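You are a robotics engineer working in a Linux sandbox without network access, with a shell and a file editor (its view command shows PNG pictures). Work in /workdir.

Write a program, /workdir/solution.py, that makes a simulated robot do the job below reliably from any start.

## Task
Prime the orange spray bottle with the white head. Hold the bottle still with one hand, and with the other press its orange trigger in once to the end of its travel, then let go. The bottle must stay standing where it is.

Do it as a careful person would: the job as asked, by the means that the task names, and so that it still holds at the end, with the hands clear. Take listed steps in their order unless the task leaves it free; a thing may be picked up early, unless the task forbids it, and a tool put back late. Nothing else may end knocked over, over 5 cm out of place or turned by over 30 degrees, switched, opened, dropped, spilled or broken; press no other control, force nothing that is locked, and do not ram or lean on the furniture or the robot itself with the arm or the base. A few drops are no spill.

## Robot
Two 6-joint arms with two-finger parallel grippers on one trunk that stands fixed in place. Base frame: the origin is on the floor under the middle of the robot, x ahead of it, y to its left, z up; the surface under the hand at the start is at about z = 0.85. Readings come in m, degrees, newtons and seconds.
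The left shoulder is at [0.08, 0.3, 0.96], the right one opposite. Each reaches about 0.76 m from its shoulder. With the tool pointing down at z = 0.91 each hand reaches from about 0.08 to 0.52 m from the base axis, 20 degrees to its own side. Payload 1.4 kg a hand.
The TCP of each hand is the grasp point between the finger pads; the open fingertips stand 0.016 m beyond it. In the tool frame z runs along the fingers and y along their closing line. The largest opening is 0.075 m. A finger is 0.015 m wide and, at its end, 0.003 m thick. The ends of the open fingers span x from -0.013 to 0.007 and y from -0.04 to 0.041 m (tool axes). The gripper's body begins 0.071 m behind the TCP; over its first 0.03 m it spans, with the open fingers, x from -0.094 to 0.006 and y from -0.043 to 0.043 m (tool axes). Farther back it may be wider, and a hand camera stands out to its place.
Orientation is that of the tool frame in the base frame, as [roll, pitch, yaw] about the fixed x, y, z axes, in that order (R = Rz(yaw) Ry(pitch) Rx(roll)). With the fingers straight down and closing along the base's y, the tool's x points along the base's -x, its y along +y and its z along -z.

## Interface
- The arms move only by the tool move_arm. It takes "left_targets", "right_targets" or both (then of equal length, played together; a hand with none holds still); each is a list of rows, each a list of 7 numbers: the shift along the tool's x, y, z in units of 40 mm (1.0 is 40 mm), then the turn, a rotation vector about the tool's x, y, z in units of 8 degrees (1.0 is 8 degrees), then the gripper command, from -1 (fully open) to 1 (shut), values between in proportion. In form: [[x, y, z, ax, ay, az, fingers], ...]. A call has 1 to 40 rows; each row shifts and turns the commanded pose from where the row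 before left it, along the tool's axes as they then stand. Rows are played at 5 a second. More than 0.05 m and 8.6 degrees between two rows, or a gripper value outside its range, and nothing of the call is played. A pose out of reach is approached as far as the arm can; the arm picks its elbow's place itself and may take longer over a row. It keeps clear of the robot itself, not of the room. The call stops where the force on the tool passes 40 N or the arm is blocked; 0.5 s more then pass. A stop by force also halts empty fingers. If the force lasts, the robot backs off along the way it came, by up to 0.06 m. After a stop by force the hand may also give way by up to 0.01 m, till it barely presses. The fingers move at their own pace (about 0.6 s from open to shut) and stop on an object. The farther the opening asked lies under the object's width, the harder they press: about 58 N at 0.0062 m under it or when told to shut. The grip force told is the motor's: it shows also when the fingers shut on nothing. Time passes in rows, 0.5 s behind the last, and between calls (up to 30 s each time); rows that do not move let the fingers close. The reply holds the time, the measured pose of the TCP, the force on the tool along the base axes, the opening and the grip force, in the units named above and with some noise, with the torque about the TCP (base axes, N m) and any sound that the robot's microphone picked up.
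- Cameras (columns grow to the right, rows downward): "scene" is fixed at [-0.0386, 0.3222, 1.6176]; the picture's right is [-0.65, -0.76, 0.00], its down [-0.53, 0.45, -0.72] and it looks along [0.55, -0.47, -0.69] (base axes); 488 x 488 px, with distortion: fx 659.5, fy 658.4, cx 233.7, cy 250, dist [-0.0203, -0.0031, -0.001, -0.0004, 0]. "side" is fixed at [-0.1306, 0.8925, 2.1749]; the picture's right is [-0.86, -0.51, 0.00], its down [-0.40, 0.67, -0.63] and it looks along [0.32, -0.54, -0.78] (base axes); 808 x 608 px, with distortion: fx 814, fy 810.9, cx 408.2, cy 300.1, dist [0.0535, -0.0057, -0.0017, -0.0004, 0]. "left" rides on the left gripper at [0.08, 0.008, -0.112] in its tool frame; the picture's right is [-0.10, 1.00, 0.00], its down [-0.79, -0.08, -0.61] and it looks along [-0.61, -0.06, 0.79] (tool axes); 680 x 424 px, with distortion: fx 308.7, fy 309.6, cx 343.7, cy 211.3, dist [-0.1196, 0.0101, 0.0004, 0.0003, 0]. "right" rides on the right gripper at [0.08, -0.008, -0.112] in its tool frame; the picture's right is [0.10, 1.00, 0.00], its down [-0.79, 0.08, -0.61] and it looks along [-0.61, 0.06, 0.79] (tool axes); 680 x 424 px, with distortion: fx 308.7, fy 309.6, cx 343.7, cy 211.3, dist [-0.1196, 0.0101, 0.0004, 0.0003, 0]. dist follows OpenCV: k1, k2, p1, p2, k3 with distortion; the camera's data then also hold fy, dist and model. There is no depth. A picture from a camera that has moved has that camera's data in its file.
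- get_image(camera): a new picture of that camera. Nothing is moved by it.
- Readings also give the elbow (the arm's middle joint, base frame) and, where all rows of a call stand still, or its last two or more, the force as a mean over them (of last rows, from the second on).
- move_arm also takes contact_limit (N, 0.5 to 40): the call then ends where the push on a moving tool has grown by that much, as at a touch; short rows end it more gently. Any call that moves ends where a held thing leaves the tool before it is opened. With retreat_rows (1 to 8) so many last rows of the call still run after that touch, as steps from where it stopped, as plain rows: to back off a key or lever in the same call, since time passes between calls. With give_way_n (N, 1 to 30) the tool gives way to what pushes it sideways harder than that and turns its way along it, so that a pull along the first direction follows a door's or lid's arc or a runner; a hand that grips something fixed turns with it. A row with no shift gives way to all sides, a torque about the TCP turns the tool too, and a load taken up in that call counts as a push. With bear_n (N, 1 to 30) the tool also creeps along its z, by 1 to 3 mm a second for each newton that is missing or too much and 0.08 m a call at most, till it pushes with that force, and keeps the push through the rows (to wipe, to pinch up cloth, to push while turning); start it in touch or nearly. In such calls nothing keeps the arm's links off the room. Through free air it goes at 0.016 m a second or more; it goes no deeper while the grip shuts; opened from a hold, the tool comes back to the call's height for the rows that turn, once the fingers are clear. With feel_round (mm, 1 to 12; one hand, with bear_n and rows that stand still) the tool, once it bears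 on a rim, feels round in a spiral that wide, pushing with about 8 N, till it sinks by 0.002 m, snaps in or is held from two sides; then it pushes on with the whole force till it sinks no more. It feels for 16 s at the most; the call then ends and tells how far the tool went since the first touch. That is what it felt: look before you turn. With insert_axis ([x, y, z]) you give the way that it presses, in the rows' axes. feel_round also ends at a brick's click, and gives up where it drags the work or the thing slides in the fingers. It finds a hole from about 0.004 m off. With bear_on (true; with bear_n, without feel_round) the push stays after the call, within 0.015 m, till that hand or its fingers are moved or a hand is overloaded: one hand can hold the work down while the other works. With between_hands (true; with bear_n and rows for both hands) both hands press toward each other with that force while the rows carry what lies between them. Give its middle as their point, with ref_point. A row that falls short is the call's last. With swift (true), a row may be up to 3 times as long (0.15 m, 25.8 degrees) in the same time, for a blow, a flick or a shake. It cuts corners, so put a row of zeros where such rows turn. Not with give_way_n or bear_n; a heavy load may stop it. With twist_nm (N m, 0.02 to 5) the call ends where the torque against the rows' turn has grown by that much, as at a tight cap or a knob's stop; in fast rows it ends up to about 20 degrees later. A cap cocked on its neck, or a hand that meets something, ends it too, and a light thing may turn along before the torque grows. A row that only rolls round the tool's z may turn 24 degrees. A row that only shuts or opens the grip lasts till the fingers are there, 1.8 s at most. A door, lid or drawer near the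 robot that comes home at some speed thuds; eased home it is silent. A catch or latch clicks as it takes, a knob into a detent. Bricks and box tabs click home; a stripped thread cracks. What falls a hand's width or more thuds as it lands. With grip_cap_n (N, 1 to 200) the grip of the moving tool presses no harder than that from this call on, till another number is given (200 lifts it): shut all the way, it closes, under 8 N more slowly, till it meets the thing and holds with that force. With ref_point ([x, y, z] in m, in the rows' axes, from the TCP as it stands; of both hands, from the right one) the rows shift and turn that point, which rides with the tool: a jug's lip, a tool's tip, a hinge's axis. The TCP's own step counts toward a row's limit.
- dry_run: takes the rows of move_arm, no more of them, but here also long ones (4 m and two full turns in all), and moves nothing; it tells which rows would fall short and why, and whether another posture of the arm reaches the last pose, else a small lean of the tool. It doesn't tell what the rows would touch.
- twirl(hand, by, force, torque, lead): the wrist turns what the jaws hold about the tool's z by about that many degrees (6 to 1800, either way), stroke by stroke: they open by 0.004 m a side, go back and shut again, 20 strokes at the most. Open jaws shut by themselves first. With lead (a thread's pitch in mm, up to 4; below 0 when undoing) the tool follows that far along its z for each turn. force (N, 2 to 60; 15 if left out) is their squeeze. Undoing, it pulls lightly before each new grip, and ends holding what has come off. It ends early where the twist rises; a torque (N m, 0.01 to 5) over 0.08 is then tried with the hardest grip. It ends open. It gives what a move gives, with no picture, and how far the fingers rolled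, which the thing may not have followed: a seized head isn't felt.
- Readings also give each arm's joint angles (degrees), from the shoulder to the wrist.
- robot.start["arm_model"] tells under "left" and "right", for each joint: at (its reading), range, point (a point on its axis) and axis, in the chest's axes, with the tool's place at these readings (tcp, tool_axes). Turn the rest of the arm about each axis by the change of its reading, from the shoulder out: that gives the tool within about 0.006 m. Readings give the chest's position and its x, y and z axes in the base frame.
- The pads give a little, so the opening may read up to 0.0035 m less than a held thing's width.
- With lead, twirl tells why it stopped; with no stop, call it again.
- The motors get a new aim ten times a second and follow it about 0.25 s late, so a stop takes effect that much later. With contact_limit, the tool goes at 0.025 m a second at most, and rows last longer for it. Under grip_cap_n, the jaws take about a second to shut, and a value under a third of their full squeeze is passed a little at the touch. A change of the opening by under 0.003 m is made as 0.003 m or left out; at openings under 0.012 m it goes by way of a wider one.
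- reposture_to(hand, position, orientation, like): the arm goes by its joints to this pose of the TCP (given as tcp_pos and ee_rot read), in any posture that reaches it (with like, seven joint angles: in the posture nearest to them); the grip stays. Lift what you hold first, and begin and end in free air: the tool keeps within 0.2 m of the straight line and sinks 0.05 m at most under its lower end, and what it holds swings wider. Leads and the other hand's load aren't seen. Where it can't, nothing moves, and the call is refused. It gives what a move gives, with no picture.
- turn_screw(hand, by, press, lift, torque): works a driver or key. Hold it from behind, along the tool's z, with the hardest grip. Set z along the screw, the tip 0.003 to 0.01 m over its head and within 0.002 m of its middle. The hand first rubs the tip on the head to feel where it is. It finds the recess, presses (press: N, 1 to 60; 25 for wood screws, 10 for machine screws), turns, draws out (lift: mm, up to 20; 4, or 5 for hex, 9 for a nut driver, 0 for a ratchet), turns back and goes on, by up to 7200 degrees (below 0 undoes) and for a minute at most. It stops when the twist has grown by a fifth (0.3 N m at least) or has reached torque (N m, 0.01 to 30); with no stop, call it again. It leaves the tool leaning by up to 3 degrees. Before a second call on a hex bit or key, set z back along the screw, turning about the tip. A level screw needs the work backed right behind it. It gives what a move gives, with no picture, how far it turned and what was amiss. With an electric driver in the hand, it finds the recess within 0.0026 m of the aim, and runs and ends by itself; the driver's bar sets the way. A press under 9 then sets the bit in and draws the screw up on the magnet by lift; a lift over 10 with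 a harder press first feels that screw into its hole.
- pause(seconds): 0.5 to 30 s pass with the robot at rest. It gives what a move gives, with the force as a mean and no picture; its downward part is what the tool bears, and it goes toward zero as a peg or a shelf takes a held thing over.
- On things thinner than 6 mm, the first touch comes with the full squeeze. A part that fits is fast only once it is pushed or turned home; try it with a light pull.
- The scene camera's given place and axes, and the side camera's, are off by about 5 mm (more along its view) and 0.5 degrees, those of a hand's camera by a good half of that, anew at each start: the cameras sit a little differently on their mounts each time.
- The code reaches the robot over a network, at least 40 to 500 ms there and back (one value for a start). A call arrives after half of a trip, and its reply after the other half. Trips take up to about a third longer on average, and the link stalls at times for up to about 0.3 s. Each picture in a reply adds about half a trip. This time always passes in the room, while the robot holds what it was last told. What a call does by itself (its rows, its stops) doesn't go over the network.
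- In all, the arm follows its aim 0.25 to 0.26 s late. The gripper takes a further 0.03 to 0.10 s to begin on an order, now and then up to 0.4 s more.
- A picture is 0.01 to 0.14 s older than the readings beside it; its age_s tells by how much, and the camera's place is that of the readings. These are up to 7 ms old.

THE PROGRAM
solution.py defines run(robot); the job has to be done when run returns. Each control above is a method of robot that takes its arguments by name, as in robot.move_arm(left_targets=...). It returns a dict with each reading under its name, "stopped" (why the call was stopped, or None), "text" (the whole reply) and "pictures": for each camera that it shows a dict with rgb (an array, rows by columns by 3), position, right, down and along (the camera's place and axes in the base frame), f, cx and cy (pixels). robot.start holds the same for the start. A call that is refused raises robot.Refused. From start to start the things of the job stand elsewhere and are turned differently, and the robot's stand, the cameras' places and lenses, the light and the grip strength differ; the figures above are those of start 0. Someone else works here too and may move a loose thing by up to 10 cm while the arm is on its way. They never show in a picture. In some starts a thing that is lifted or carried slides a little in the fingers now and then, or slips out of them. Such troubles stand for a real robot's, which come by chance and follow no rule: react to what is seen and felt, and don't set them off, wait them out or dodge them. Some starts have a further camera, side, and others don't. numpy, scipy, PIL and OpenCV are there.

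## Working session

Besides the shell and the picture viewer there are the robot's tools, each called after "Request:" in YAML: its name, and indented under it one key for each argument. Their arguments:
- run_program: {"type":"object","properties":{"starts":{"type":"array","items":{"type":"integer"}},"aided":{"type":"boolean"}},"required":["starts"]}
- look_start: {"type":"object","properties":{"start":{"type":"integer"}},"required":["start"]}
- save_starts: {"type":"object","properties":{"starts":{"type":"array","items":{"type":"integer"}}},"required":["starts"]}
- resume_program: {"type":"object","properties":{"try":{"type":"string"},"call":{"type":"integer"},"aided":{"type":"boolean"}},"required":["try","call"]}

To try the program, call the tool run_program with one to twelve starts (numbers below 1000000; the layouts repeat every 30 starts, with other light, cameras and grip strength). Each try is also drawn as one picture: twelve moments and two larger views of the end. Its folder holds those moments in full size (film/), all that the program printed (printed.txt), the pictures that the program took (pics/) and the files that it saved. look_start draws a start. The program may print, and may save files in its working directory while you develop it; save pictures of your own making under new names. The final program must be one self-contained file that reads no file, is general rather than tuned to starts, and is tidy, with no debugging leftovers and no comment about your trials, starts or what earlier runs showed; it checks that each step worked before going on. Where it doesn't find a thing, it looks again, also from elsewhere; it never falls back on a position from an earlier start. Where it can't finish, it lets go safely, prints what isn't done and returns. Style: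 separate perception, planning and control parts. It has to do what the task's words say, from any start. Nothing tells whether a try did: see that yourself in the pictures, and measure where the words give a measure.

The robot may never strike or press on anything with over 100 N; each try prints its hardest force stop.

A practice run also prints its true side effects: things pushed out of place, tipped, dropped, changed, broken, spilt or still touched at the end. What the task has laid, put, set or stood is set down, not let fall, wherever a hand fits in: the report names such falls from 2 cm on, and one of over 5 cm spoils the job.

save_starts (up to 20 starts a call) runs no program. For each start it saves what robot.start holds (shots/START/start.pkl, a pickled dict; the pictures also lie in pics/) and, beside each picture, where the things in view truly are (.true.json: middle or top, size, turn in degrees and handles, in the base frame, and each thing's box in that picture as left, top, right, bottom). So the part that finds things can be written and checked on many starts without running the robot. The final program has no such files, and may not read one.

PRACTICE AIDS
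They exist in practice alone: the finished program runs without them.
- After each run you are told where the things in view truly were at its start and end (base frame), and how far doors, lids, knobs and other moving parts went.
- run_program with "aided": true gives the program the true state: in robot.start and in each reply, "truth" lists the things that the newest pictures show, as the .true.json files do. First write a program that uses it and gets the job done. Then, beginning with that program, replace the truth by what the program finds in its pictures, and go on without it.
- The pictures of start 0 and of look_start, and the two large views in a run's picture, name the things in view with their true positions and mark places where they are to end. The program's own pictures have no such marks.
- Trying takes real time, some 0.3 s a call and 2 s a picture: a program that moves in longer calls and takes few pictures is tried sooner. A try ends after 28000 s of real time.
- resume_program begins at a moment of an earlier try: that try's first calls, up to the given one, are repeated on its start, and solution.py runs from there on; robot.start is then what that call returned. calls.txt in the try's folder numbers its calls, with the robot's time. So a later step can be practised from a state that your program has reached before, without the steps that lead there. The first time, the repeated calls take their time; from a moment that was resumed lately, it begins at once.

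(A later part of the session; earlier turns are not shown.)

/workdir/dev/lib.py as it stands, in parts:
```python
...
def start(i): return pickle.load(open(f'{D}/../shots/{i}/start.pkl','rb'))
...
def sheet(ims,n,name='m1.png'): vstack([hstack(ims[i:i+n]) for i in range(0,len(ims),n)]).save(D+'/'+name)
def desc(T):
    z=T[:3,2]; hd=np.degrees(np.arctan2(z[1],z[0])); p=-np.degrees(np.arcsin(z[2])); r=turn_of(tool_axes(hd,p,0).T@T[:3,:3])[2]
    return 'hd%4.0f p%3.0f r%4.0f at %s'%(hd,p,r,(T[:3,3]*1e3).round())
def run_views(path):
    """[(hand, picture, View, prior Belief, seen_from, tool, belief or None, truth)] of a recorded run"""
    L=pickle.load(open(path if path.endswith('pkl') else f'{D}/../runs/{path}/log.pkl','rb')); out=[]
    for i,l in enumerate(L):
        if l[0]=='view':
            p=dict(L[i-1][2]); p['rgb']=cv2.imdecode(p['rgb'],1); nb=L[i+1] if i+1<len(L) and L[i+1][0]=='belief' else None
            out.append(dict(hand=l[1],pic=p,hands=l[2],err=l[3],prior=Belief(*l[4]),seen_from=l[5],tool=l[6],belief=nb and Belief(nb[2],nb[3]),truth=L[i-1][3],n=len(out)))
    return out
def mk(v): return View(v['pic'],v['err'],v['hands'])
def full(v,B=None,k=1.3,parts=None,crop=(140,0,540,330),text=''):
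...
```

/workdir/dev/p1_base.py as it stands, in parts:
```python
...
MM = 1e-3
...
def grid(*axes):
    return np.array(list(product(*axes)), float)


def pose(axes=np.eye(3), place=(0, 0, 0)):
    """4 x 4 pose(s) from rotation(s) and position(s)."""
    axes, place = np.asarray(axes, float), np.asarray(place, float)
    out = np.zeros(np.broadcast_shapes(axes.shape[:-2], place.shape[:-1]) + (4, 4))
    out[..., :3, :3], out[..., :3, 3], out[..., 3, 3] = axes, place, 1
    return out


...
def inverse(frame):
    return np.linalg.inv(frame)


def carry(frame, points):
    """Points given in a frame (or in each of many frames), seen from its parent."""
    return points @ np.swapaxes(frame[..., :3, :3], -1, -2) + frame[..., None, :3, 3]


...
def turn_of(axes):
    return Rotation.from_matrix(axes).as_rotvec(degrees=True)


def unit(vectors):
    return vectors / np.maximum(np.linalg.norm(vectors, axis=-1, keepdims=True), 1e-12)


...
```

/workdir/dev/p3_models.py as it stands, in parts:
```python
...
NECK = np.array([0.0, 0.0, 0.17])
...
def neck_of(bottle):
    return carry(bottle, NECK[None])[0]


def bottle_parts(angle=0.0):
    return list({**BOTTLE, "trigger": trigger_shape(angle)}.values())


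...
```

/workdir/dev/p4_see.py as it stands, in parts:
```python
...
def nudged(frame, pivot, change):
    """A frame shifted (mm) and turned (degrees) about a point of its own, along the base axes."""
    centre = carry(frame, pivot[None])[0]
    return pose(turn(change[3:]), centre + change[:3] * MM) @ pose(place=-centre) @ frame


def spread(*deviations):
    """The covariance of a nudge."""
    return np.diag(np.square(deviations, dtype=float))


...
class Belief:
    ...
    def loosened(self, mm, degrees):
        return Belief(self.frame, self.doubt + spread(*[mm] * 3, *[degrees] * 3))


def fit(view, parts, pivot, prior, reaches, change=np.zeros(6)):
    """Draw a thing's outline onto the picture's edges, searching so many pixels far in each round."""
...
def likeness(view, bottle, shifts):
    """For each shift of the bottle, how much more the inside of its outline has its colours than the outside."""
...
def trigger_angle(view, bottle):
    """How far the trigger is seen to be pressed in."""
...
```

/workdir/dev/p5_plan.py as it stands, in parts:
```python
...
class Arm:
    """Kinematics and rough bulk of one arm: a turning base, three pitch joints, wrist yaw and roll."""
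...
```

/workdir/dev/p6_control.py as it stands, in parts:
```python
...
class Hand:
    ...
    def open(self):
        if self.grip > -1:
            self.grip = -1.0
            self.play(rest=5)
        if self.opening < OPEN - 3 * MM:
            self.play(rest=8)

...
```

```bash
cd /workdir/dev; cat p6_control.py p7_job.py; cat wrap.py build.sh lib.py
```

```text
# ----------------------------------------------------------------------------- control

class Setback(Exception):
    """A step did not work out; the hands can back off and try again."""


class Lost(Setback):
    """The bottle is not where it was."""


class Hand:
    """Drives one arm, and keeps where this arm's own readings put the bottle."""

    ROWS_PER_CALL = 40

    def __init__(self, robot, name):
        self.robot, self.name = robot, name
        self.arm = Arm(robot.start, name)
        self.read(robot.start)
        self.command, self.grip = self.tool, -1.0
        self.mount_error = None
        self.bottle, self.seen_from = None, None
        self.way_back = []

    def read(self, reply):
        axes = Rotation.from_euler("xyz", reply[f"{self.name}_ee_rot"], degrees=True).as_matrix()
        self.tool = pose(axes, reply[f"{self.name}_tcp_pos"])
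        self.q = np.array(reply[f"{self.name}_joint angles"])[Arm.JOINTS]
        self.opening = reply[f"{self.name}_opening"]
        self.reply = reply

    def heard(self, sound):
        return sound in str(self.reply.get("heard"))

    def play(self, poses=(), rest=1, **options):
        """Command a row to each pose, then some rows at rest."""
        poses = [*poses] + [poses[-1] if len(poses) else self.command] * rest
        for first in range(0, len(poses), self.ROWS_PER_CALL):
            chunk = np.array([self.command, *poses[first:first + self.ROWS_PER_CALL]])
            rows = [[*(step[:3, 3] / 0.04), *(turn_of(step[:3, :3]) / 8), self.grip]
                    for step in inverse(chunk[:-1]) @ chunk[1:]]
            reply = self.robot.move_arm(**{f"{self.name}_targets": np.round(rows, 5).tolist()}, **options)
            self.read(reply)
            self.command = chunk[-1]
            distance, angle = apart(self.command, self.tool)
            if reply["stopped"] or "out of reach" in reply["text"] or distance > 0.04 or angle > 12:
                self.command = self.tool
                raise Setback(f"the {self.name} arm did not get through ({reply['stopped'] or 'it fell short'})")

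    def travel(self, path):
        """Follow a finely sampled path of joint angles."""
        tools = self.arm.posture(path)[0]
        steps = np.array([apart(a, b) for a, b in zip(tools, tools[1:])]) / [0.025, 6]
        rows = np.cumsum(np.maximum(steps.max(1), abs(np.diff(path, axis=0)).max(1) / 4))
        marks = np.searchsorted(rows, np.linspace(0, rows[-1], int(rows[-1]) + 2)[1:]).clip(max=len(rows) - 1)
        self.play(self.line(tools[marks[0] + 1], 0.025) + list(tools[marks[1:] + 1]))

    def line(self, goal, step):
        distance, angle = apart(self.command, goal)
        count = int(max(distance / step, angle / 4)) + 1
        return [blend(self.command, goal, (i + 1) / count) for i in range(count)]

    def reach(self, goal, tolerance, step=0.008):
        """Go straight to a pose, then work off what sag and friction leave, down to a tolerance."""
        gain = 1.0
        for _ in range(5):
            aim = blend(self.tool, goal, gain)
            axes = aim[:3, :3] @ self.tool[:3, :3].T @ self.command[:3, :3]
            self.play(self.line(pose(axes, self.command[:3, 3] + aim[:3, 3] - self.tool[:3, 3]), step))
            distance, angle = apart(self.tool, goal)
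            if distance < tolerance and angle < 1.5:
                return
            gain = 0.75
        if distance > tolerance + 4 * MM:
            raise Setback(f"the {self.name} hand is held up")

    def shut(self, force, rest=8):
        self.grip = 1.0
        self.play(rest=rest, grip_cap_n=force)

    def open(self):
        if self.grip > -1:
            self.grip = -1.0
            self.play(rest=5)
        if self.opening < OPEN - 3 * MM:
            self.play(rest=8)

    def withdraw(self):
        """Open and go back along the way by which the hand came in."""
        self.open()
        while self.way_back:
            self.reach(self.way_back.pop(), 4 * MM if len(self.way_back) > 3 else FAR, 0.012)
# --------------------------------------------------------------------------------- job

class Impossible(Exception):
    """Trying again would not help."""


class Job:
    ATTEMPTS = 6
    HOLD_FORCE, SQUEEZE_FORCES = 30, (30, 45)

    def __init__(self, robot):
        self.robot = robot
        self.hands = {name: Hand(robot, name) for name in HANDS}
        self.arms = {name: hand.arm for name, hand in self.hands.items()}
        self.fixed_cameras = [name for name in robot.start["pictures"] if name not in HANDS]
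        self.squeezer, self.holder = self.hands.values()
        self.failed_grasps = []
        self.pressed = False
        for hand in self.hands.values():
            hand.mount_error = mount_error(robot.start["pictures"][hand.name], hand.tool, hand.opening)

    def other(self, hand):
        return self.holder if hand is self.squeezer else self.squeezer

    # Looking

    def view(self, hand):
        picture, other = self.picture(hand.name), self.other(hand)
        if hand.mount_error is None:
            hand.mount_error = mount_error(picture, hand.tool, hand.opening)
        if hand.mount_error is None:
            raise Setback(f"the {hand.name} camera does not make out its own fingers")
        hands = [(hand.tool, hand.opening, 2 * MM)]
        if hand.seen_from is not None and other.seen_from is not None:
            hands.append((hand.bottle.frame @ inverse(other.bottle.frame) @ other.tool, other.opening, 5 * MM))
        return View(picture, hand.mount_error, hands)

    def picture(self, camera):
        return self.robot.get_image(camera=camera)["pictures"][camera]

    def look(self, hand):
        """Bring the hand's own idea of the bottle up to date; a setback if the bottle isn't where it was."""
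        view = self.view(hand)
        if hand.seen_from is None:
            belief = search_near(view, hand.bottle.frame)
        else:
            distance, angle = apart(hand.tool, hand.seen_from)
            belief = track(view, hand.bottle.loosened(1.5 + 0.07 * distance / MM + 0.1 * angle, 0.5 + 0.02 * distance / MM))
        if belief is None:
            raise Lost(f"the {hand.name} hand does not see the bottle where it was")
        hand.bottle, hand.seen_from = belief, hand.tool
        return view

    def sight(self):
        """The bottle as the fixed cameras, or else the hands, show it now; None if none does."""
        found = [search_bench(View(self.picture(camera))) for camera in self.fixed_cameras]
        found = sorted(filter(None, found), key=lambda belief: -belief.support)
        if found:
            distance, angle = apart(found[0].frame, found[-1].frame)
            agree = distance < 0.05 and angle < 20
            return Belief(blend(found[0].frame, found[-1].frame, 0.5 if agree else 0), found[0].doubt)
        for hand in self.hands.values():
            belief = hand.bottle and search_wide(self.view(hand), hand.bottle.frame)
            if belief:
                return belief
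        return None

    def find_bottle(self):
        """Seek the bottle afresh, taking the arms out of the view if need be."""
        for hand in self.hands.values():
            hand.seen_from = None
        belief = self.sight()
        for spread_out in (10, 35):
            if belief is None:
                for hand in self.hands.values():
                    self.rest(hand, spread_out)
                belief = self.sight()
        if belief is None:
            raise Impossible("the bottle is nowhere to be seen")
        for hand in self.hands.values():
            hand.bottle = belief

    # Moving through free air

    def surroundings(self, hand):
        """The bottle and the other arm's spheres, as this arm's readings would put them."""
        other = self.other(hand)
        centres, radii = other.arm.spheres(other.q)
        if hand.bottle is None:
            return None, (centres, radii)
        return hand.bottle.frame, (centres + neck_of(hand.bottle.frame) - neck_of(other.bottle.frame), radii)

    def go(self, hand, goal):
        if abs(goal - hand.q).max() < 3:
            return
        path = plan_transit(hand.arm, hand.q, goal, *self.surroundings(hand))
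        if path is None:
            raise Setback(f"the {hand.name} arm finds no free path")
        hand.travel(path)

    def rest(self, hand, spread_out=10):
        self.go(hand, plan_rest(hand.arm, *self.surroundings(hand), spread_out))

    def go_to_lookout(self, hand, grasp):
        """Go where the hand sees its grasp from a safe distance, look, and give the way in from there."""
        bottle, other = self.surroundings(hand)
        way = plan_way(hand.arm, bottle, grasp, other)
        if way is None:
            raise Setback(f"the {hand.name} arm has no way to the bottle")
        self.go(hand, hand.arm.joints(bottle @ way[0])[0])
        hand.seen_from = None
        self.look(hand)
        return way

    def choose_plan(self, earlier=None):
        """The best plan as things are known now; an earlier one stays unless it has become much worse."""
        state = self.arms, {name: hand.bottle.frame for name, hand in self.hands.items()}, self.failed_grasps
        plan = plan_grasps(*state)
        if plan is None:
            raise Impossible("the bottle stands where the two hands cannot both get at it")
        return earlier if earlier and earlier.cost(*state) < plan.cost(*state) + 0.2 else plan

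    def take_posts(self):
        """Bring both hands to the lookouts of a plan that still holds after what they see there."""
        plan = self.choose_plan()
        for _ in range(3):
            self.squeezer, self.holder = self.hands[plan.squeezer], self.hands[plan.holder]
            self.rest(self.holder)
            squeeze_way = self.go_to_lookout(self.squeezer, plan.squeeze)
            hold_way = self.go_to_lookout(self.holder, plan.hold)
            self.look(self.squeezer)
            earlier, plan = plan, self.choose_plan(plan)
            if plan is earlier:
                return plan, squeeze_way, hold_way
        raise Setback("no plan holds up at a closer look")

    # Working at the bottle

    def close_in(self, hand, way, last_stations):
        """Go along a way and through some last poses in the bottle's frame, looking and correcting at each."""
        tolerances = [8 * MM, 5 * MM, 3 * MM] + [1.6 * MM] * len(last_stations)
        for station, tolerance in zip(way[1:] + last_stations, tolerances):
            hand.way_back.append(hand.tool)
            for _ in range(4):
                hand.reach(hand.bottle.frame @ station, tolerance)
                self.look(hand)
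                miss = apart(hand.tool, hand.bottle.frame @ station)[0]
                if miss < 1.5 * tolerance:
                    break
            if miss > tolerance + 3 * MM:
                raise Setback(f"the {hand.name} hand does not get to its place at the bottle")

    def hold(self, grasp, way):
        hand = self.holder
        self.close_in(hand, way, [grasp.tool])
        hand.shut(self.HOLD_FORCE)
        self.check_hold()

    def check_hold(self):
        if not -5 * MM < self.holder.opening - HEAD_WIDTH < 3 * MM:
            raise Setback(f"the {self.holder.name} hand has not got the bottle's head between its fingers")

    def squeeze(self, grasp, way):
        hand = self.squeezer
        hand.bottle = hand.bottle.loosened(3, 2)
        self.look(hand)
        self.close_in(hand, way, [grasp.tool @ shift(z=-back) for back in (0.028, 0.012, 0)])
        self.holder.read(hand.reply)
        self.check_hold()
        for force in self.SQUEEZE_FORCES:
            hand.shut(force)
            if hand.heard("click"):
                self.pressed = True
                return
        raise Setback("the trigger did not go in to the end of its travel")

    def attempt(self):
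        self.find_bottle()
        plan, squeeze_way, hold_way = self.take_posts()
        for step, grasp, way in ((self.hold, plan.hold, hold_way), (self.squeeze, plan.squeeze, squeeze_way)):
            try:
                step(grasp, way)
            except Setback as setback:
                if not isinstance(setback, Lost):
                    self.failed_grasps.append(grasp)
                raise

    def let_go(self):
        """The trigger first, so that the bottle is held for as long as fingers are around its neck."""
        self.squeezer.withdraw()
        self.holder.withdraw()

    def prime(self):
        for _ in range(self.ATTEMPTS):
            try:
                self.attempt()
                break
            except Setback as setback:
                print(f"Backing off: {setback}.")
                self.let_go()
        else:
            raise Impossible("every attempt has failed")
        self.let_go()
        self.look(self.squeezer)
        for hand in (self.squeezer, self.holder):
            self.rest(hand)


def run(robot):
    Job(robot).prime()


# ---- development recorder
import pickle, time, traceback
_run = run
LOG = []
_DET = open('detail.txt', 'w'); _SUM = dict(sup=1, moves=[], looks=0)
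def det(*a): print(*a, file=_DET, flush=True)
def _truth(r):
    tr = r.get('truth', [])
    if isinstance(tr, dict): tr = tr.get('things', [])
    b = [t for t in tr if t['name'] == 'bike degreaser bottle']; g = [t for t in tr if t['name'].endswith('bottle trigger')]
    return (b[0]['centre'], b[0]['yaw'], b[0]['tilt'], g[0]['now'] if g else None) if b else None
class Rec:
    def __init__(s, robot): s.r = robot; s.start = robot.start; s.Refused = robot.Refused; s.tr = None; s.t = 0
    def note(s, r):
        tr = _truth(r); s.t = r.get('t', s.t)
        if tr and tr != s.tr:
            det('      TRUTH t=%.1f' % s.t, tr)
            if s.tr and (np.hypot(*(np.array(tr[0]) - s.tr[0])[:2]) > .0045 or tr[2] > 2): print('MOVED t=%.0f' % s.t, s.tr, '->', tr)
            s.tr = tr
    def move_arm(s, **k):
        r = s.r.move_arm(**k); s.note(r); LOG.append(('move', k, {a: b for a, b in r.items() if a not in ('truth', 'pictures')}, _truth(r)))
        if r['stopped'] or r.get('heard') not in (None, 'click', ['click']) or 'reach' in r['text']: print('   !!', r['t'], r['stopped'], r.get('heard'), [l for l in r['text'].split('\n') if 'reach' in l])
        return r
    def get_image(s, camera):
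        r = s.r.get_image(camera=camera); s.note(r); p = dict(r['pictures'][camera]); p['rgb'] = cv2.imencode('.png', p['rgb'])[1]
        LOG.append(('image', camera, p, _truth(r))); return r
def _desc(T):
    z = T[:3, 2]; hd = np.degrees(np.arctan2(z[1], z[0])); p = -np.degrees(np.arcsin(z[2])); r = turn_of(tool_axes(hd, p, 0).T @ T[:3, :3])[2]
    return 'hd%4.0f p%3.0f r%4.0f at %s' % (hd, p, r, (T[:3, 3] * 1e3).round(1))
def _hook(cls, name, after):
    f = getattr(cls, name)
    def g(self, *a, **k):
        r = f(self, *a, **k); after(self, r, *a); return r
    setattr(cls, name, g)
_view = Job.view
def _v(self, hand):
    v = _view(self, hand); LOG.append(('view', hand.name, v.hands, hand.mount_error, hand.bottle, hand.seen_from, hand.tool)); self._before = hand.bottle; return v
Job.view = _v
def _looked(self, v, hand):
    b = hand.bottle; d = inverse(self._before.frame) @ b.frame
    LOG.append(('belief', hand.name, b.frame, b.doubt))
    _SUM['sup'] = min(_SUM['sup'], b.support)
    det('%5.1f look %-5s sup %.2f like %.2f  d %s %s  sd %s | %s' % (self.robot.t, hand.name, b.support, likeness(v, b.frame, np.zeros((1, 3)))[0], ((carry(d, NECK[None])[0] - NECK) * 1e3).round(1), turn_of(d[:3, :3]).round(1), np.sqrt(np.diag(b.doubt)).round(1)[[0, 1, 2, 5]], _desc(inverse(b.frame) @ hand.tool)))
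_hook(Job, 'look', _looked)
_hook(Job, 'choose_plan', lambda s, P, e=None: (det if P is e or not _SUM.setdefault('p', []).append(1) and len(_SUM['p']) == 1 else print)('PLAN %.2f squeezer %s %s | hold %s' % (P.cost(s.arms, {n: h.bottle.frame for n, h in s.hands.items()}, ()), P.squeezer, _desc(P.squeeze.tool), _desc(P.hold.tool))))
_hook(Job, 'sight', lambda s, b: (det if b else print)('SIGHT', b and (b.frame[:3, 3].round(3), turn_of(b.frame[:3, :3]).round(1))))
_hook(Hand, 'shut', lambda h, r, *a: print('SHUT', h.name, a[0], h.opening, h.reply.get('heard') or '', end='; ') or det('SHUT', h.name, a, h.opening, h.reply[h.name + '_finger_force']))
_hook(Job, 'squeeze', lambda s, r, *a: s.view(s.squeezer))
def run(robot):
    np.set_printoptions(suppress=True, linewidth=200); t0 = time.process_time(); rec = Rec(robot)
    try: _run(rec)
    except Exception: traceback.print_exc(); print(traceback.format_exc())
    print('cpu %.0f, min support %.2f' % (time.process_time() - t0, _SUM['sup']))
    plain = lambda l: tuple((x.frame, x.doubt) if isinstance(x, Belief) else x for x in l)
    pickle.dump([plain(l) for l in LOG], open('log.pkl', 'wb'))
#!/bin/bash
# build.sh [final]
cd /workdir/dev
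python - "$@" <<'P'
import glob,sys
s='\n\n\n'.join(open(f).read().strip('\n') for f in sorted(glob.glob('p[0-9]_*.py')))+'\n'
if 'final' not in sys.argv: s+=open('wrap.py').read()
open('../solution.py','w').write(s)
P
import pickle, json, time, sys, glob, os
D=os.path.dirname(os.path.abspath(__file__))
for f in sorted(glob.glob(D+'/p[0-9]_*.py')): exec(compile(open(f).read(),f,'exec'))
from cam import hstack, vstack
from PIL import Image, ImageDraw
def truthB(t):
    R=turn([0,0,t['yaw']+180]); return pose(R,np.r_[t['centre'][:2],.85]-R[:,0]*.0095)
def start(i): return pickle.load(open(f'{D}/../shots/{i}/start.pkl','rb'))
def truth(i): return truthB([t for t in json.load(open(f'{D}/../shots/{i}/pics/000_scene.true.json'))['things'] if t['name'].endswith('degreaser bottle')][0])
def toolof(s,h): return pose(Rotation.from_euler('xyz',s[h+'_ee_rot'],degrees=True).as_matrix(),s[h+'_tcp_pos'])
def overlay(rgb,view,B,parts=None,size=420,flip=False,text='',aspect=.7):
    X,N,L=view.outline(parts or list(BOTTLE.values()),B,3.); x=view.project(X)
    if len(x)<3: x=np.array([[0,0],view.size])
    c=(x.min(0)+x.max(0))/2; hh=((x.max(0)-x.min(0))/[aspect,1]).max()*.55; o=np.round(c-[hh*aspect,hh]); W,H=int(hh*2*aspect),int(hh*2); s=size/H
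    im=Image.fromarray(rgb).crop((o[0],o[1],o[0]+W,o[1]+H)).resize((int(size*aspect),size),Image.BICUBIC); d=ImageDraw.Draw(im)
    for u,v in (x-o+.5)*s: d.rectangle([u-.5,v-.5,u+.5,v+.5],fill=(0,255,255))
    if flip: im=im.rotate(180)
    d=ImageDraw.Draw(im); d.rectangle([0,0,6*len(text),11],fill=0); d.text((1,0),text,fill=(255,255,0))
    return im
def sheet(ims,n,name='m1.png'): vstack([hstack(ims[i:i+n]) for i in range(0,len(ims),n)]).save(D+'/'+name)
def desc(T):
    z=T[:3,2]; hd=np.degrees(np.arctan2(z[1],z[0])); p=-np.degrees(np.arcsin(z[2])); r=turn_of(tool_axes(hd,p,0).T@T[:3,:3])[2]
    return 'hd%4.0f p%3.0f r%4.0f at %s'%(hd,p,r,(T[:3,3]*1e3).round())
def run_views(path):
    """[(hand, picture, View, prior Belief, seen_from, tool, belief or None, truth)] of a recorded run"""
    L=pickle.load(open(path if path.endswith('pkl') else f'{D}/../runs/{path}/log.pkl','rb')); out=[]
    for i,l in enumerate(L):
        if l[0]=='view':
            p=dict(L[i-1][2]); p['rgb']=cv2.imdecode(p['rgb'],1); nb=L[i+1] if i+1<len(L) and L[i+1][0]=='belief' else None
            out.append(dict(hand=l[1],pic=p,hands=l[2],err=l[3],prior=Belief(*l[4]),seen_from=l[5],tool=l[6],belief=nb and Belief(nb[2],nb[3]),truth=L[i-1][3],n=len(out)))
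    return out
def mk(v): return View(v['pic'],v['err'],v['hands'])
def full(v,B=None,k=1.3,parts=None,crop=(140,0,540,330),text=''):
    view=mk(v); B=B if B is not None else (v['belief'] or v['prior']).frame
    im=Image.fromarray((255*(v['pic']['rgb']/255)**.8).astype(np.uint8)).crop(crop); im=im.resize((int(im.width*k),int(im.height*k)),Image.BICUBIC); d=ImageDraw.Draw(im)
    X,N,L=view.outline(parts or bottle_parts(),B,3.)
    if len(X):
        a,o,w=view.find_edges(X,N,L,2)
        for (u,w_),g in zip((view.project(X)-crop[:2]+.5)*k,(w>.3)&(abs(o)<1.2)): d.rectangle([u-.5,w_-.5,u+.5,w_+.5],fill=(0,255,255) if g else (255,0,255))
    im=im.rotate(180); d=ImageDraw.Draw(im); t='%d %s %s'%(v['n'],v['hand'],text); d.rectangle([0,0,6*len(t),11],fill=0); d.text((1,0),t,fill=(255,255,0))
    return im
```

```bash
cd /workdir/runs; cat 009_start14/printed.txt | head -40; echo; cat 009_start14/detail.txt | head -40; echo ======; cat 009_start4/printed.txt; cat 009_start4/detail.txt
```

```text
Backing off: the right hand does not see the bottle where it was.
PLAN 0.23 squeezer left hd-110 p  7 r   0 at [ 16.6   1.3 146.7] | hold hd   0 p -0 r   0 at [-22.   0. 207.]
Backing off: the right hand does not see the bottle where it was.
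PLAN 0.23 squeezer left hd-110 p  7 r   0 at [ 16.6   1.3 146.7] | hold hd   0 p -0 r   0 at [-22.   0. 207.]
Backing off: the right hand does not see the bottle where it was.
PLAN 0.23 squeezer left hd-110 p  7 r   0 at [ 16.6   1.3 146.7] | hold hd   0 p -0 r   0 at [-22.   0. 207.]
Backing off: the right hand does not see the bottle where it was.
PLAN 0.23 squeezer left hd-110 p  7 r   0 at [ 16.6   1.3 146.7] | hold hd   0 p -0 r   0 at [-22.   0. 207.]
Backing off: the right hand does not see the bottle where it was.
PLAN 0.23 squeezer left hd-110 p  7 r   0 at [ 16.6   1.3 146.7] | hold hd   0 p -0 r   0 at [-22.   0. 207.]
Backing off: the right hand does not see the bottle where it was.
Traceback (most recent call last):
  File "solution.py", line 1096, in run
    try: _run(rec)
         ~~~~^^^^^
  File "solution.py", line 1043, in run
    Job(robot).prime()
    ~~~~~~~~~~~~~~~~^^
  File "solution.py", line 1035, in prime
    raise Impossible("every attempt has failed")
<run_path>.Impossible: every attempt has failed
Traceback (most recent call last):
  File "solution.py", line 1096, in run
    try: _run(rec)
         ~~~~^^^^^
  File "solution.py", line 1043, in run
    Job(robot).prime()
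    ~~~~~~~~~~~~~~~~^^
  File "solution.py", line 1035, in prime
    raise Impossible("every attempt has failed")
<run_path>.Impossible: every attempt has failed

cpu 50, min support 0.96

      TRUTH t=0.0 ([0.621, 0.189, 0.962], -121.0, 0, -0.0)
SIGHT (array([0.62 , 0.189, 0.85 ]), array([ 0.2, -0. , 58.7]))
PLAN 0.23 squeezer left hd-110 p  7 r   0 at [ 16.6   1.3 146.7] | hold hd   0 p -0 r   0 at [-22.   0. 207.]
 32.0 look left  sup 0.97 like 0.72  d [-12.6  -4.3   7.6] [-0.3 -2.2 -1.9]  sd [0.9 1.4 0.4 1.3] | hd-108 p 16 r  -2 at [ 78.1 153.5 188.3]
SIGHT (array([0.62 , 0.189, 0.85 ]), array([ 0.2, -0.1, 58.8]))
 47.2 look left  sup 0.98 like 0.70  d [-12.8  -4.6   7.6] [-0.1 -2.3 -2.6]  sd [0.9 1.4 0.4 1.3] | hd-107 p 16 r  -2 at [ 76.5 154.8 188. ]
SIGHT (array([0.62 , 0.189, 0.85 ]), array([ 0.2, -0.1, 58.8]))
 62.3 look left  sup 0.97 like 0.70  d [-12.4  -3.7   7.5] [-0.1 -2.3 -1.7]  sd [1.  1.4 0.4 1.3] | hd-108 p 16 r  -2 at [ 78.7 152.6 188.1]
SIGHT (array([0.62 , 0.189, 0.85 ]), array([ 0.1, -0.1, 58.7]))
 77.5 look left  sup 0.96 like 0.69  d [-12.3  -4.    7.6] [-0.3 -2.2 -2.5]  sd [0.9 1.4 0.4 1.3] | hd-107 p 17 r  -2 at [ 76.2 154.1 188.7]
SIGHT (array([0.62 , 0.189, 0.85 ]), array([ 0.1, -0. , 59.3]))
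 92.4 look left  sup 0.96 like 0.68  d [-12.3  -3.8   7.6] [-0.4 -2.2 -2.9]  sd [0.9 1.4 0.4 1.3] | hd-108 p 17 r  -2 at [ 76.5 153.9 188.7]
SIGHT (array([0.62 , 0.189, 0.85 ]), array([ 0.1, -0.1, 58.8]))
107.8 look left  sup 0.97 like 0.66  d [-11.8  -3.4   7.5] [-0.5 -2.1 -1.6]  sd [0.9 1.4 0.4 1.2] | hd-108 p 17 r  -2 at [ 78.  152.2 189.3]
======
PLAN 0.25 squeezer right hd -92 p -0 r   0 at [ 15.7   3.5 146. ] | hold hd 180 p 40 r  -0 at [ 34.1   0.  217.1]
Backing off: the left hand is held up.
PLAN 0.26 squeezer left hd 104 p 20 r 180 at [ 14.6   5.4 163. ] | hold hd 180 p 10 r  -0 at [ 35.9   0.  213.4]
PLAN 0.31 squeezer right hd -86 p -0 r   0 at [ 15.3   5.1 144. ] | hold hd 180 p 10 r  -0 at [ 35.9   0.  213.4]
SHUT left 30 0.024 ; SHUT right 30 0.043 click; cpu 51, min support 0.76
      TRUTH t=0.0 ([0.495, -0.041, 0.962], -27.0, 0, -0.0)
SIGHT (array([ 0.501, -0.037,  0.85 ]), array([  0.1,  -0. , 152.1]))
PLAN 0.23 squeezer left hd 104 p 20 r 180 at [ 14.6   5.4 163. ] | hold hd 180 p 20 r  -0 at [ 35.5   0.  214.7]
 35.8 look left  sup 0.94 like 0.72  d [-10.8   0.6   8.8] [ 3.4 -2.8  2. ]  sd [0.2 0.8 0.5 0.6] | hd 114 p 22 r-175 at [  74.6 -107.9  203.6]
 42.4 look right sup 0.98 like 0.55  d [ 4.3 -8.8  1.9] [-3.2 -2.1  0.9]  sd [3.5 0.7 0.8 0.7] | hd-162 p 19 r  -4 at [177.5  51.9 297.4]
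 42.4 look left  sup 0.94 like 0.71  d [-0.   0.2  0.1] [0.1 0.  0.1]  sd [0.2 0.7 0.4 0.5] | hd 114 p 22 r-175 at [  74.6 -108.1  203.6]
 60.7 look right sup 0.97 like 0.64  d [-3.  14.1 19.4] [ 2.   5.8 -0.3]  sd [0.7 1.2 0.4 1.5] | hd -90 p 18 r   6 at [ 22.9 139.7 182.3]
 66.0 look left  sup 0.86 like 0.61  d [  5.7  13.3 -14.9] [ 0.7  1.  -1.8]  sd [2.9 1.8 1.5 0.6] | hd-178 p 31 r   1 at [167.2  -7.6 312.6]
 66.0 look right sup 0.97 like 0.64  d [ 0.1 -0.1 -0. ] [0.2 0.1 0.3]  sd [0.6 1.  0.4 1.1] | hd -90 p 18 r   6 at [ 23.6 139.8 182. ]
PLAN 0.24 squeezer right hd -92 p -0 r   0 at [ 15.7   3.5 146. ] | hold hd 180 p 40 r  -0 at [ 34.1   0.  217.1]
 70.8 look left  sup 0.82 like 0.58  d [-3.2 -5.3 -1. ] [-0.1 -0.1  0.7]  sd [1.8 1.1 0.8 0.5] | hd 179 p 33 r  -0 at [126.7   5.8 276.2]
 73.5 look left  sup 0.82 like 0.56  d [-0.1 -2.7  2. ] [0.1 0.3 0.3]  sd [1.2 0.7 0.5 0.4] | hd 180 p 38 r  -0 at [ 81.1   2.8 242.9]
 75.9 look left  sup 0.79 like 0.55  d [ 0.4 -0.9  1.1] [0.1 0.1 0. ]  sd [0.8 0.5 0.4 0.4] | hd 180 p 40 r   0 at [ 47.7   1.2 230.2]
SIGHT (array([ 0.501, -0.037,  0.85 ]), array([ -0.1,   0. , 152.1]))
106.2 look left  sup 0.94 like 0.73  d [-10.1   1.7   8.8] [ 3.4 -2.9  2. ]  sd [0.2 0.8 0.5 0.5] | hd 114 p 23 r-175 at [  72.7 -109.2  205.2]
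112.7 look right sup 0.98 like 0.55  d [ 8.7 -7.9  2.6] [-3.4 -2.1  1.4]  sd [3.3 0.7 0.7 0.7] | hd-162 p 19 r  -3 at [173.3  48.4 295.6]
112.7 look left  sup 0.94 like 0.73  d [-0.1 -0.1  0. ] [0. 0. 0.]  sd [0.2 0.7 0.4 0.4] | hd 114 p 23 r-175 at [  72.8 -109.1  205.2]
131.7 look right sup 0.93 like 0.64  d [-7.5 13.7 16.6] [2.5 5.9 0.9]  sd [0.6 1.3 0.4 1.5] | hd -85 p 17 r   6 at [ 13.8 141.1 181.9]
137.4 look left  sup 0.86 like 0.47  d [  4.2  13.  -15. ] [-0.3  0.8 -2.9]  sd [3.  1.9 1.  0.7] | hd-177 p 21 r  -0 at [182.5  -6.  289.4]
137.4 look right sup 0.94 like 0.65  d [ 0.  -0.2  0. ] [0.  0.  0.1]  sd [0.5 1.1 0.4 1.1] | hd -85 p 17 r   6 at [ 14.1 141.3 181.9]
PLAN 0.30 squeezer right hd -86 p -0 r   0 at [ 15.3   5.1 144. ] | hold hd 180 p 10 r  -0 at [ 35.9   0.  213.4]
143.2 look left  sup 0.77 like 0.47  d [-4.6 -4.6 -0. ] [0.6 0.7 0.5]  sd [1.7 1.  0.5 0.5] | hd 180 p 17 r   0 at [136.7   6.9 249.8]
145.9 look left  sup 0.76 like 0.40  d [-1.  -2.3  2.3] [0.2 0.3 0. ]  sd [1.2 0.7 0.4 0.4] | hd 180 p 13 r   0 at [ 89.9   2.9 226. ]
149.3 look left  sup 0.85 like 0.43  d [ 0.4 -1.6  1.4] [ 0.1  0.6 -0.1]  sd [0.7 0.4 0.3 0.3] | hd-180 p 11 r   0 at [ 54.1   1.4 215.1]
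152.3 look left  sup 0.84 like 0.43  d [ 0.2 -0.8  0.5] [0.2 0.  0.1]  sd [0.5 0.3 0.3 0.3] | hd 180 p 10 r   0 at [ 35.9   0.8 213.4]
SHUT left (30,) 0.024 29.0
157.0 look right sup 0.94 like 0.61  d [-0.1 -0.3 -0.1] [ 0.2 -0.   0.2]  sd [0.6 1.3 0.4 1.5] | hd -86 p 17 r   6 at [ 14.8 141.6 181.6]
159.1 look right sup 0.93 like 0.58  d [ 4.1 -0.2 -0.5] [-0.5  0.1 -0.1]  sd [0.4 1.3 0.5 1.1] | hd -86 p 13 r  -0 at [  0.7 114.9 178. ]
161.5 look right sup 0.96 like 0.57  d [3.5 3.6 0.4] [-0.8 -0.1 -0.9]  sd [0.3 1.  0.6 0.8] | hd -85 p  6 r  -0 at [  6.3  71.5 158.5]
163.6 look right sup 0.92 like 0.35  d [ 1.5  2.3 -0. ] [-0.3 -0.1 -0.2]  sd [0.2 0.7 0.7 0.6] | hd -86 p  0 r  -0 at [  9.9  48.1 144.7]
      TRUTH t=165.3 ([0.496, -0.041, 0.962], -27.0, 0, -0.0)
166.4 look right sup 0.93 like 0.27  d [0.1 0.5 0.2] [-0.1 -0.1 -0.2]  sd [0.2 0.6 0.6 0.6] | hd -86 p -0 r   0 at [ 13.6  32.3 143.8]
169.2 look right sup 0.94 like 0.25  d [-0.2 -0.3 -0. ] [-0.1 -0.1  0.1]  sd [0.2 0.5 0.6 0.5] | hd -86 p -0 r  -0 at [ 14.4  17.4 144.1]
170.9 look right sup 0.93 like 0.28  d [-0.3  0.1  0.1] [-0.1 -0.1  0. ]  sd [0.2 0.5 0.6 0.5] | hd -86 p  0 r  -0 at [ 15.6   5.  144.4]
      TRUTH t=175.0 ([0.496, -0.041, 0.963], -27.0, 0, 20.0)
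SHUT right (30,) 0.043 27.2
      TRUTH t=177.2 ([0.496, -0.04, 0.962], -27.0, 0, -0.0)
196.2 look right sup 0.93 like 0.64  d [-9.3 -7.5  0.3] [1.5 0.4 1.7]  sd [0.6 1.4 0.4 1.6] | hd -86 p 17 r   6 at [ 18.2 142.5 184.2]
```

```bash
cd /workdir/dev; cat > t1.py <<'E'
from lib import *
np.set_printoptions(suppress=True,linewidth=200)
V=run_views('009_start14')
ims=[]
for v in V[:4]:
    view=mk(v)
    if v['belief'] is None:
        guess=v['prior'].frame
        sight = unit(neck_of(guess) - view.eye); across = unit(np.cross(sight, view.camera[:3, 1]))
        shifts = grid(*[range(-44, 45, 4)] * 2, range(-36, 37, 18)) * MM @ [across, np.cross(sight, across), sight]
        for h in (-8,0,8):
            g=nudged(guess,NECK,np.r_[0,0,0,0,0,h]); sc=likeness(view,g,shifts)
            b=fit(view,bottle_parts(),NECK,Belief(pose(place=shifts[sc.argmax()])@g,spread(12,12,12,4,4,7)),(12,10,6,4,3,2,2))
            print(v['n'],h,sc.max(),shifts[sc.argmax()]*1e3,b.support,likeness(view,b.frame,np.zeros((1,3))))
        ims.append(full(v,guess,crop=(0,0,680,424),k=1,text='prior'));ims.append(full(v,b.frame,crop=(0,0,680,424),k=1,text='fit'))
sheet(ims,2)
E
python t1.py
```

```text
1 -8 0.4831492256474151 [ 22.35341655  28.48413679 -12.04071095] 0.56226176 [0.47037456]
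1 0 0.5174132993444968 [ 13.33411566  12.90848763 -11.81407239] 0.5789375 [0.49487448]
1 8 0.4757217556905446 [ 22.35341655  28.48413679 -12.04071095] 0.5444802 [0.46652528]
3 -8 0.48050731334010455 [ 13.37470723  12.82066304 -11.86371804] 0.5666942 [0.43121391]
3 0 0.5090739230549678 [ 13.37470723  12.82066304 -11.86371804] 0.5315418 [0.46280067]
3 8 0.48327067900352444 [ 13.37470723  12.82066304 -11.86371804] 0.57883126 [0.4411624]
```

View /workdir/dev/m1.png

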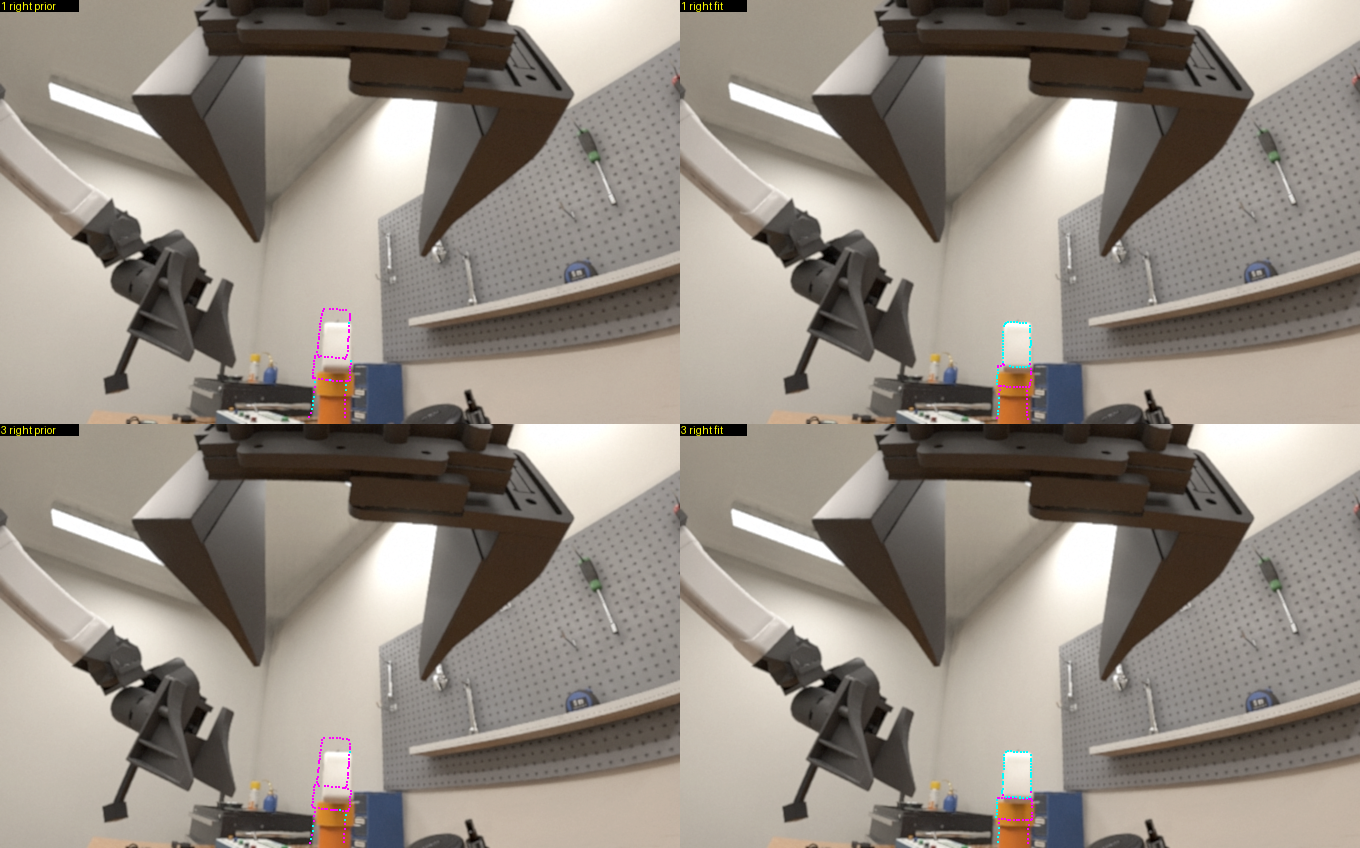

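```bash
cd /workdir/dev; cat > t1.py <<'E'
from lib import *
np.set_printoptions(suppress=True,linewidth=200)
V=run_views('009_start14')
v=V[1]; view=mk(v); guess=v['prior'].frame
print(desc(inverse(guess)@v['tool']))
ims=[]
sight = unit(neck_of(guess) - view.eye); across = unit(np.cross(sight, view.camera[:3, 1]))
for dd in (-36,-18,0,18,36):
    shifts = grid(*[range(-44, 45, 2)] * 2, [dd]) * MM @ [across, np.cross(sight, across), sight]
    sc=likeness(view,guess,shifts); st=pose(place=shifts[sc.argmax()])@guess
    b=fit(view,bottle_parts(),NECK,Belief(st,spread(12,12,12,4,4,7)),(6,4,3,2,2))
    b2=fit(view,bottle_parts(),NECK,Belief(st,spread(12,12,12,4,4,7)),(12,10,6,4,3,2,2))
    d=inverse(guess)@b.frame
    print(dd,sc.max().round(2),(shifts[sc.argmax()]*1e3).round(),b.support,b2.support,likeness(view,b.frame,np.zeros((1,3))),((carry(d, NECK[None])[0] - NECK) * 1e3).round(1), turn_of(d[:3, :3]).round(1))
    ims.append(full(v,b.frame,crop=(310,0,380,120),k=4,text=str(dd)))
ims.append(Image.fromarray(v['pic']['rgb']).crop((310,0,380,120)).resize((280,480),Image.BICUBIC).rotate(180))
sheet(ims,6)
E
python t1.py
```

```text
hd  -0 p 11 r   0 at [-184.   -1.  234.]
-36 0.38 [-14. -34.  -7.] 0.72784704 0.72353005 [0.54823419] [ -5.9  -4.4 -12. ] [-2.9  1.1 -1.1]
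-18 0.46 [ -5. -18.  -9.] 0.76571566 0.7533774 [0.50427987] [ -4.6  -4.4 -11.9] [-2.9  0.6  2.3]
0 0.53 [  4.  -3. -10.] 0.74793637 0.7672532 [0.5359106] [ -2.   -4.3 -11.9] [-2.9  0.6 -0.3]
18 0.54 [ 13.  13. -10.] 0.5774282 0.5815882 [0.49657734] [16.5 -4.3 -9.6] [-2.8  4.3 -0.2]
36 0.54 [ 22.  29. -10.] 0.48716366 0.5753167 [0.46358313] [29.7 -3.8 -7.4] [-2.1  0.9 -0.1]
```

View /workdir/dev/m1.png

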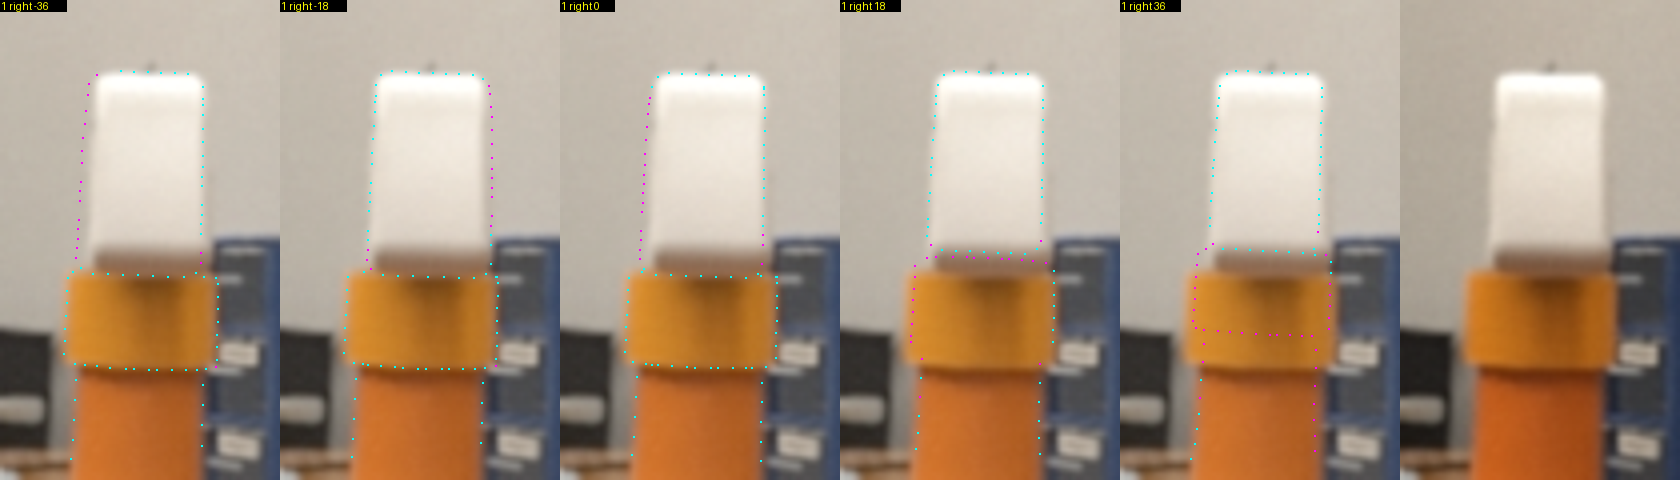

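```bash
cd /workdir/dev; cat > t2.py <<'E'
from lib import *
np.set_printoptions(suppress=True,linewidth=200,precision=1)
run,h,t0,t1=sys.argv[1],sys.argv[2],float(sys.argv[3]),float(sys.argv[4])
L=pickle.load(open(f'../runs/{run}/log.pkl','rb'))
s=start(int(run.split('start')[1])%30); arm=Arm(s,h); print(arm.limits.T)
for l in L:
    if l[0]=='move' and t0<=l[2]['t']<=t1 and h+'_targets' in l[1]:
        r=l[2]; rows=np.array(l[1][h+'_targets'])
        print('%.1f'%r['t'],len(rows),rows[:,:3].sum(0)*40,rows[:,3:6].sum(0)*8,'pos',np.array(r[h+'_tcp_pos'])*1e3,'q',np.array(r[h+'_joint angles'])[Arm.JOINTS],'F',np.array(r[h+'_contact_force']),r['stopped'] or '')
        last=r
print(last['text'])
E
python t2.py 009_start4 left 72 86
```

```text
[[-148.  -88.    2.  -88.    2. -118.]
 [ 173.  118.  175.   88.  178.  118.]]
73.5 8 [-2.8  6.4 54.8] [-0.5  4.  -0. ] pos [ 435.6   -9.3 1090.7] q [41.3 14.3 75.2 40.4 98.6 12.4] F [-4.   2.3 -3.3] 
75.9 6 [-9.7  3.  32.7] [-0.3  2.1 -0.2] pos [ 465.5  -22.3 1077.9] q [39.8 23.2 65.2 43.3 97.2 11.9] F [-4.7  2.6 -2.9] 
77.7 4 [ 1.2  1.2 18.7] [-0.   0.2 -0.1] pos [ 475.6  -26.4 1062.7] q [39.4 25.7 64.6 42.1 96.9 11.7] F [-2.9  1.8 -1. ] 
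78.8 2 [-2.1 -0.6  0.4] [ 0.2 -0.4 -0.1] pos [ 479.1  -29.5 1066.9] q [39.4 26.4 63.  42.1 96.9 11.7] F [-4.   3.6 -3.1] 
80.0 2 [ 2.5  0.6 -0.1] [-0.   0.2 -0. ] pos [ 479.3  -29.2 1064.8] q [39.3 26.4 63.5 41.8 96.9 11.6] F [ 4.2 -3.9  3.5] 
81.1 2 [ 1.3  0.2 -1.1] [ 0.1  0.1 -0. ] pos [ 477.6  -28.3 1058.3] q [39.2 26.3 64.6 41.5 96.2 11.6] F [ 7.1 -6.   4.4] 
82.2 2 [-3.3 -0.2 -3.3] [-0.2 -0.5 -0. ] pos [ 477.7  -28.1 1058.8] q [39.2 26.3 64.5 41.6 96.5 11.6] F [ 3.7 -3.1  2.5] 
83.5 3 [ -5.5  -1.7 -22.7] [-0.1 -0.9 -0. ] pos [ 468.   -21.3 1078.8] q [39.5 23.5 64.5 43.6 97.1 11.6] F [ 0.4  0.  -1.5] 
85.2 5 [ 13.   -4.6 -33.8] [ 0.3 -1.8  0.2] pos [ 435.    -9.1 1093.1] q [41.3 14.4 74.6 41.  98.6 12.2] F [ 2.3 -0.9  1.6] 
t: 85.2
left_tcp_pos: [0.435, -0.0091, 1.0931]
left_ee_rot: [-173.8, 50.3, 157.8]
left_contact_force: [2.3, -0.9, 1.6]
left_torque: [0.03, -0.02, -0.06]
left_opening: 0.0749
left_finger_force: 0.0
left_joint angles: [41.3, 14.4, 0.0, 74.6, 41.0, 98.6, 12.2]
left_elbow: [0.124, 0.2431, 1.2158]
right_tcp_pos: [0.4125, -0.156, 1.0467]
right_ee_rot: [172.6, 72.9, -126.4]
right_contact_force: [0.3, 0.5, 0.1]
right_torque: [0.0, 0.07, -0.04]
right_opening: 0.0749
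right_finger_force: 0.1
right_joint angles: [3.0, -10.5, 0.0, 124.5, 6.2, 35.5, -23.1]
right_elbow: [0.0319, -0.3011, 1.2201]
left joints allow a turn about the tool's z of: [130.0, -100.0]
chest position: [-0.0, -0.0002, 0.96]
chest axes: [[1.0, 0.0, 0.0], [0.0, 1.0, 0.0], [0.0, 0.0, 1.0]]
```

```bash
cd /workdir/dev; cat t_cover.py; cat > t_trig.py <<'E'
from lib import *
np.set_printoptions(suppress=True,linewidth=200,precision=2)
ims=[]
for run in sorted(glob.glob('../runs/00[89]_*')):
    run=os.path.basename(run)
    V=run_views(run)
    sq=[v for v in V if v['truth'] and v['truth'][3]>15]
    if not sq: continue
    v=sq[0]; view=mk(v); last=V[v['n']-1]
    a=trigger_angle(view,v['prior'].frame)
    fs=[fit(view,bottle_parts(an),NECK,v['prior'].loosened(3,2),(10,6,4,2,2)) for an in (0.,10.,20.)]
    print(run,'squeezed',a,[round(float(f.support),2) for f in fs],trigger_angle(view,fs[2].frame),'| before',trigger_angle(mk(last),last['belief'].frame),'| end',trigger_angle(mk(V[-1]),V[-1]['belief'].frame))
    ims.append(full(v,fs[2].frame,parts=bottle_parts(20.),k=1.1,crop=(200,0,490,300),text=run))
sheet(ims,5)
E
python t_trig.py
```

```text
from lib import *
s=start(0); arms={h:Arm(s,h) for h in HANDS}
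t0=time.time(); grasp_choices(); print(time.time()-t0)
for x in (.42,.48,.54,.60,.66,.70):
    for y in (0,.1,.2,.3):
        o=''
        for hd in range(0,360,15):
            P=plan_grasps(arms,pose(turn([0,0,hd]),(x,y,.85))); o+=' X' if P is None else ' %d'%min(9,int(P.cost*10))
        print(x,y,o,flush=True)
009_start10 squeezed None [0.91, 0.85, 0.93] None | before 0.0 | end 0.0
009_start11 squeezed None [0.94, 0.88, 0.95] None | before 0.0 | end 0.0
009_start12 squeezed None [0.91, 0.85, 0.91] None | before 0.0 | end 0.0
009_start13 squeezed None [0.91, 0.86, 0.95] None | before 0.0 | end 0.0
009_start15 squeezed None [0.89, 0.88, 0.92] None | before 0.0 | end 0.0
009_start4 squeezed None [0.86, 0.86, 0.88] None | before 0.0 | end 0.0
009_start5 squeezed None [0.86, 0.88, 0.88] None | before 0.0 | end 0.0
009_start6 squeezed None [0.91, 0.89, 0.95] None | before 0.0 | end 0.0
009_start7 squeezed None [0.91, 0.89, 0.95] None | before 0.0 | end 0.0
009_start8 squeezed None [0.89, 0.79, 0.89] None | before 0.0 | end 0.0
009_start9 squeezed None [0.79, 0.81, 0.85] None | before 0.0 | end 0.0
```

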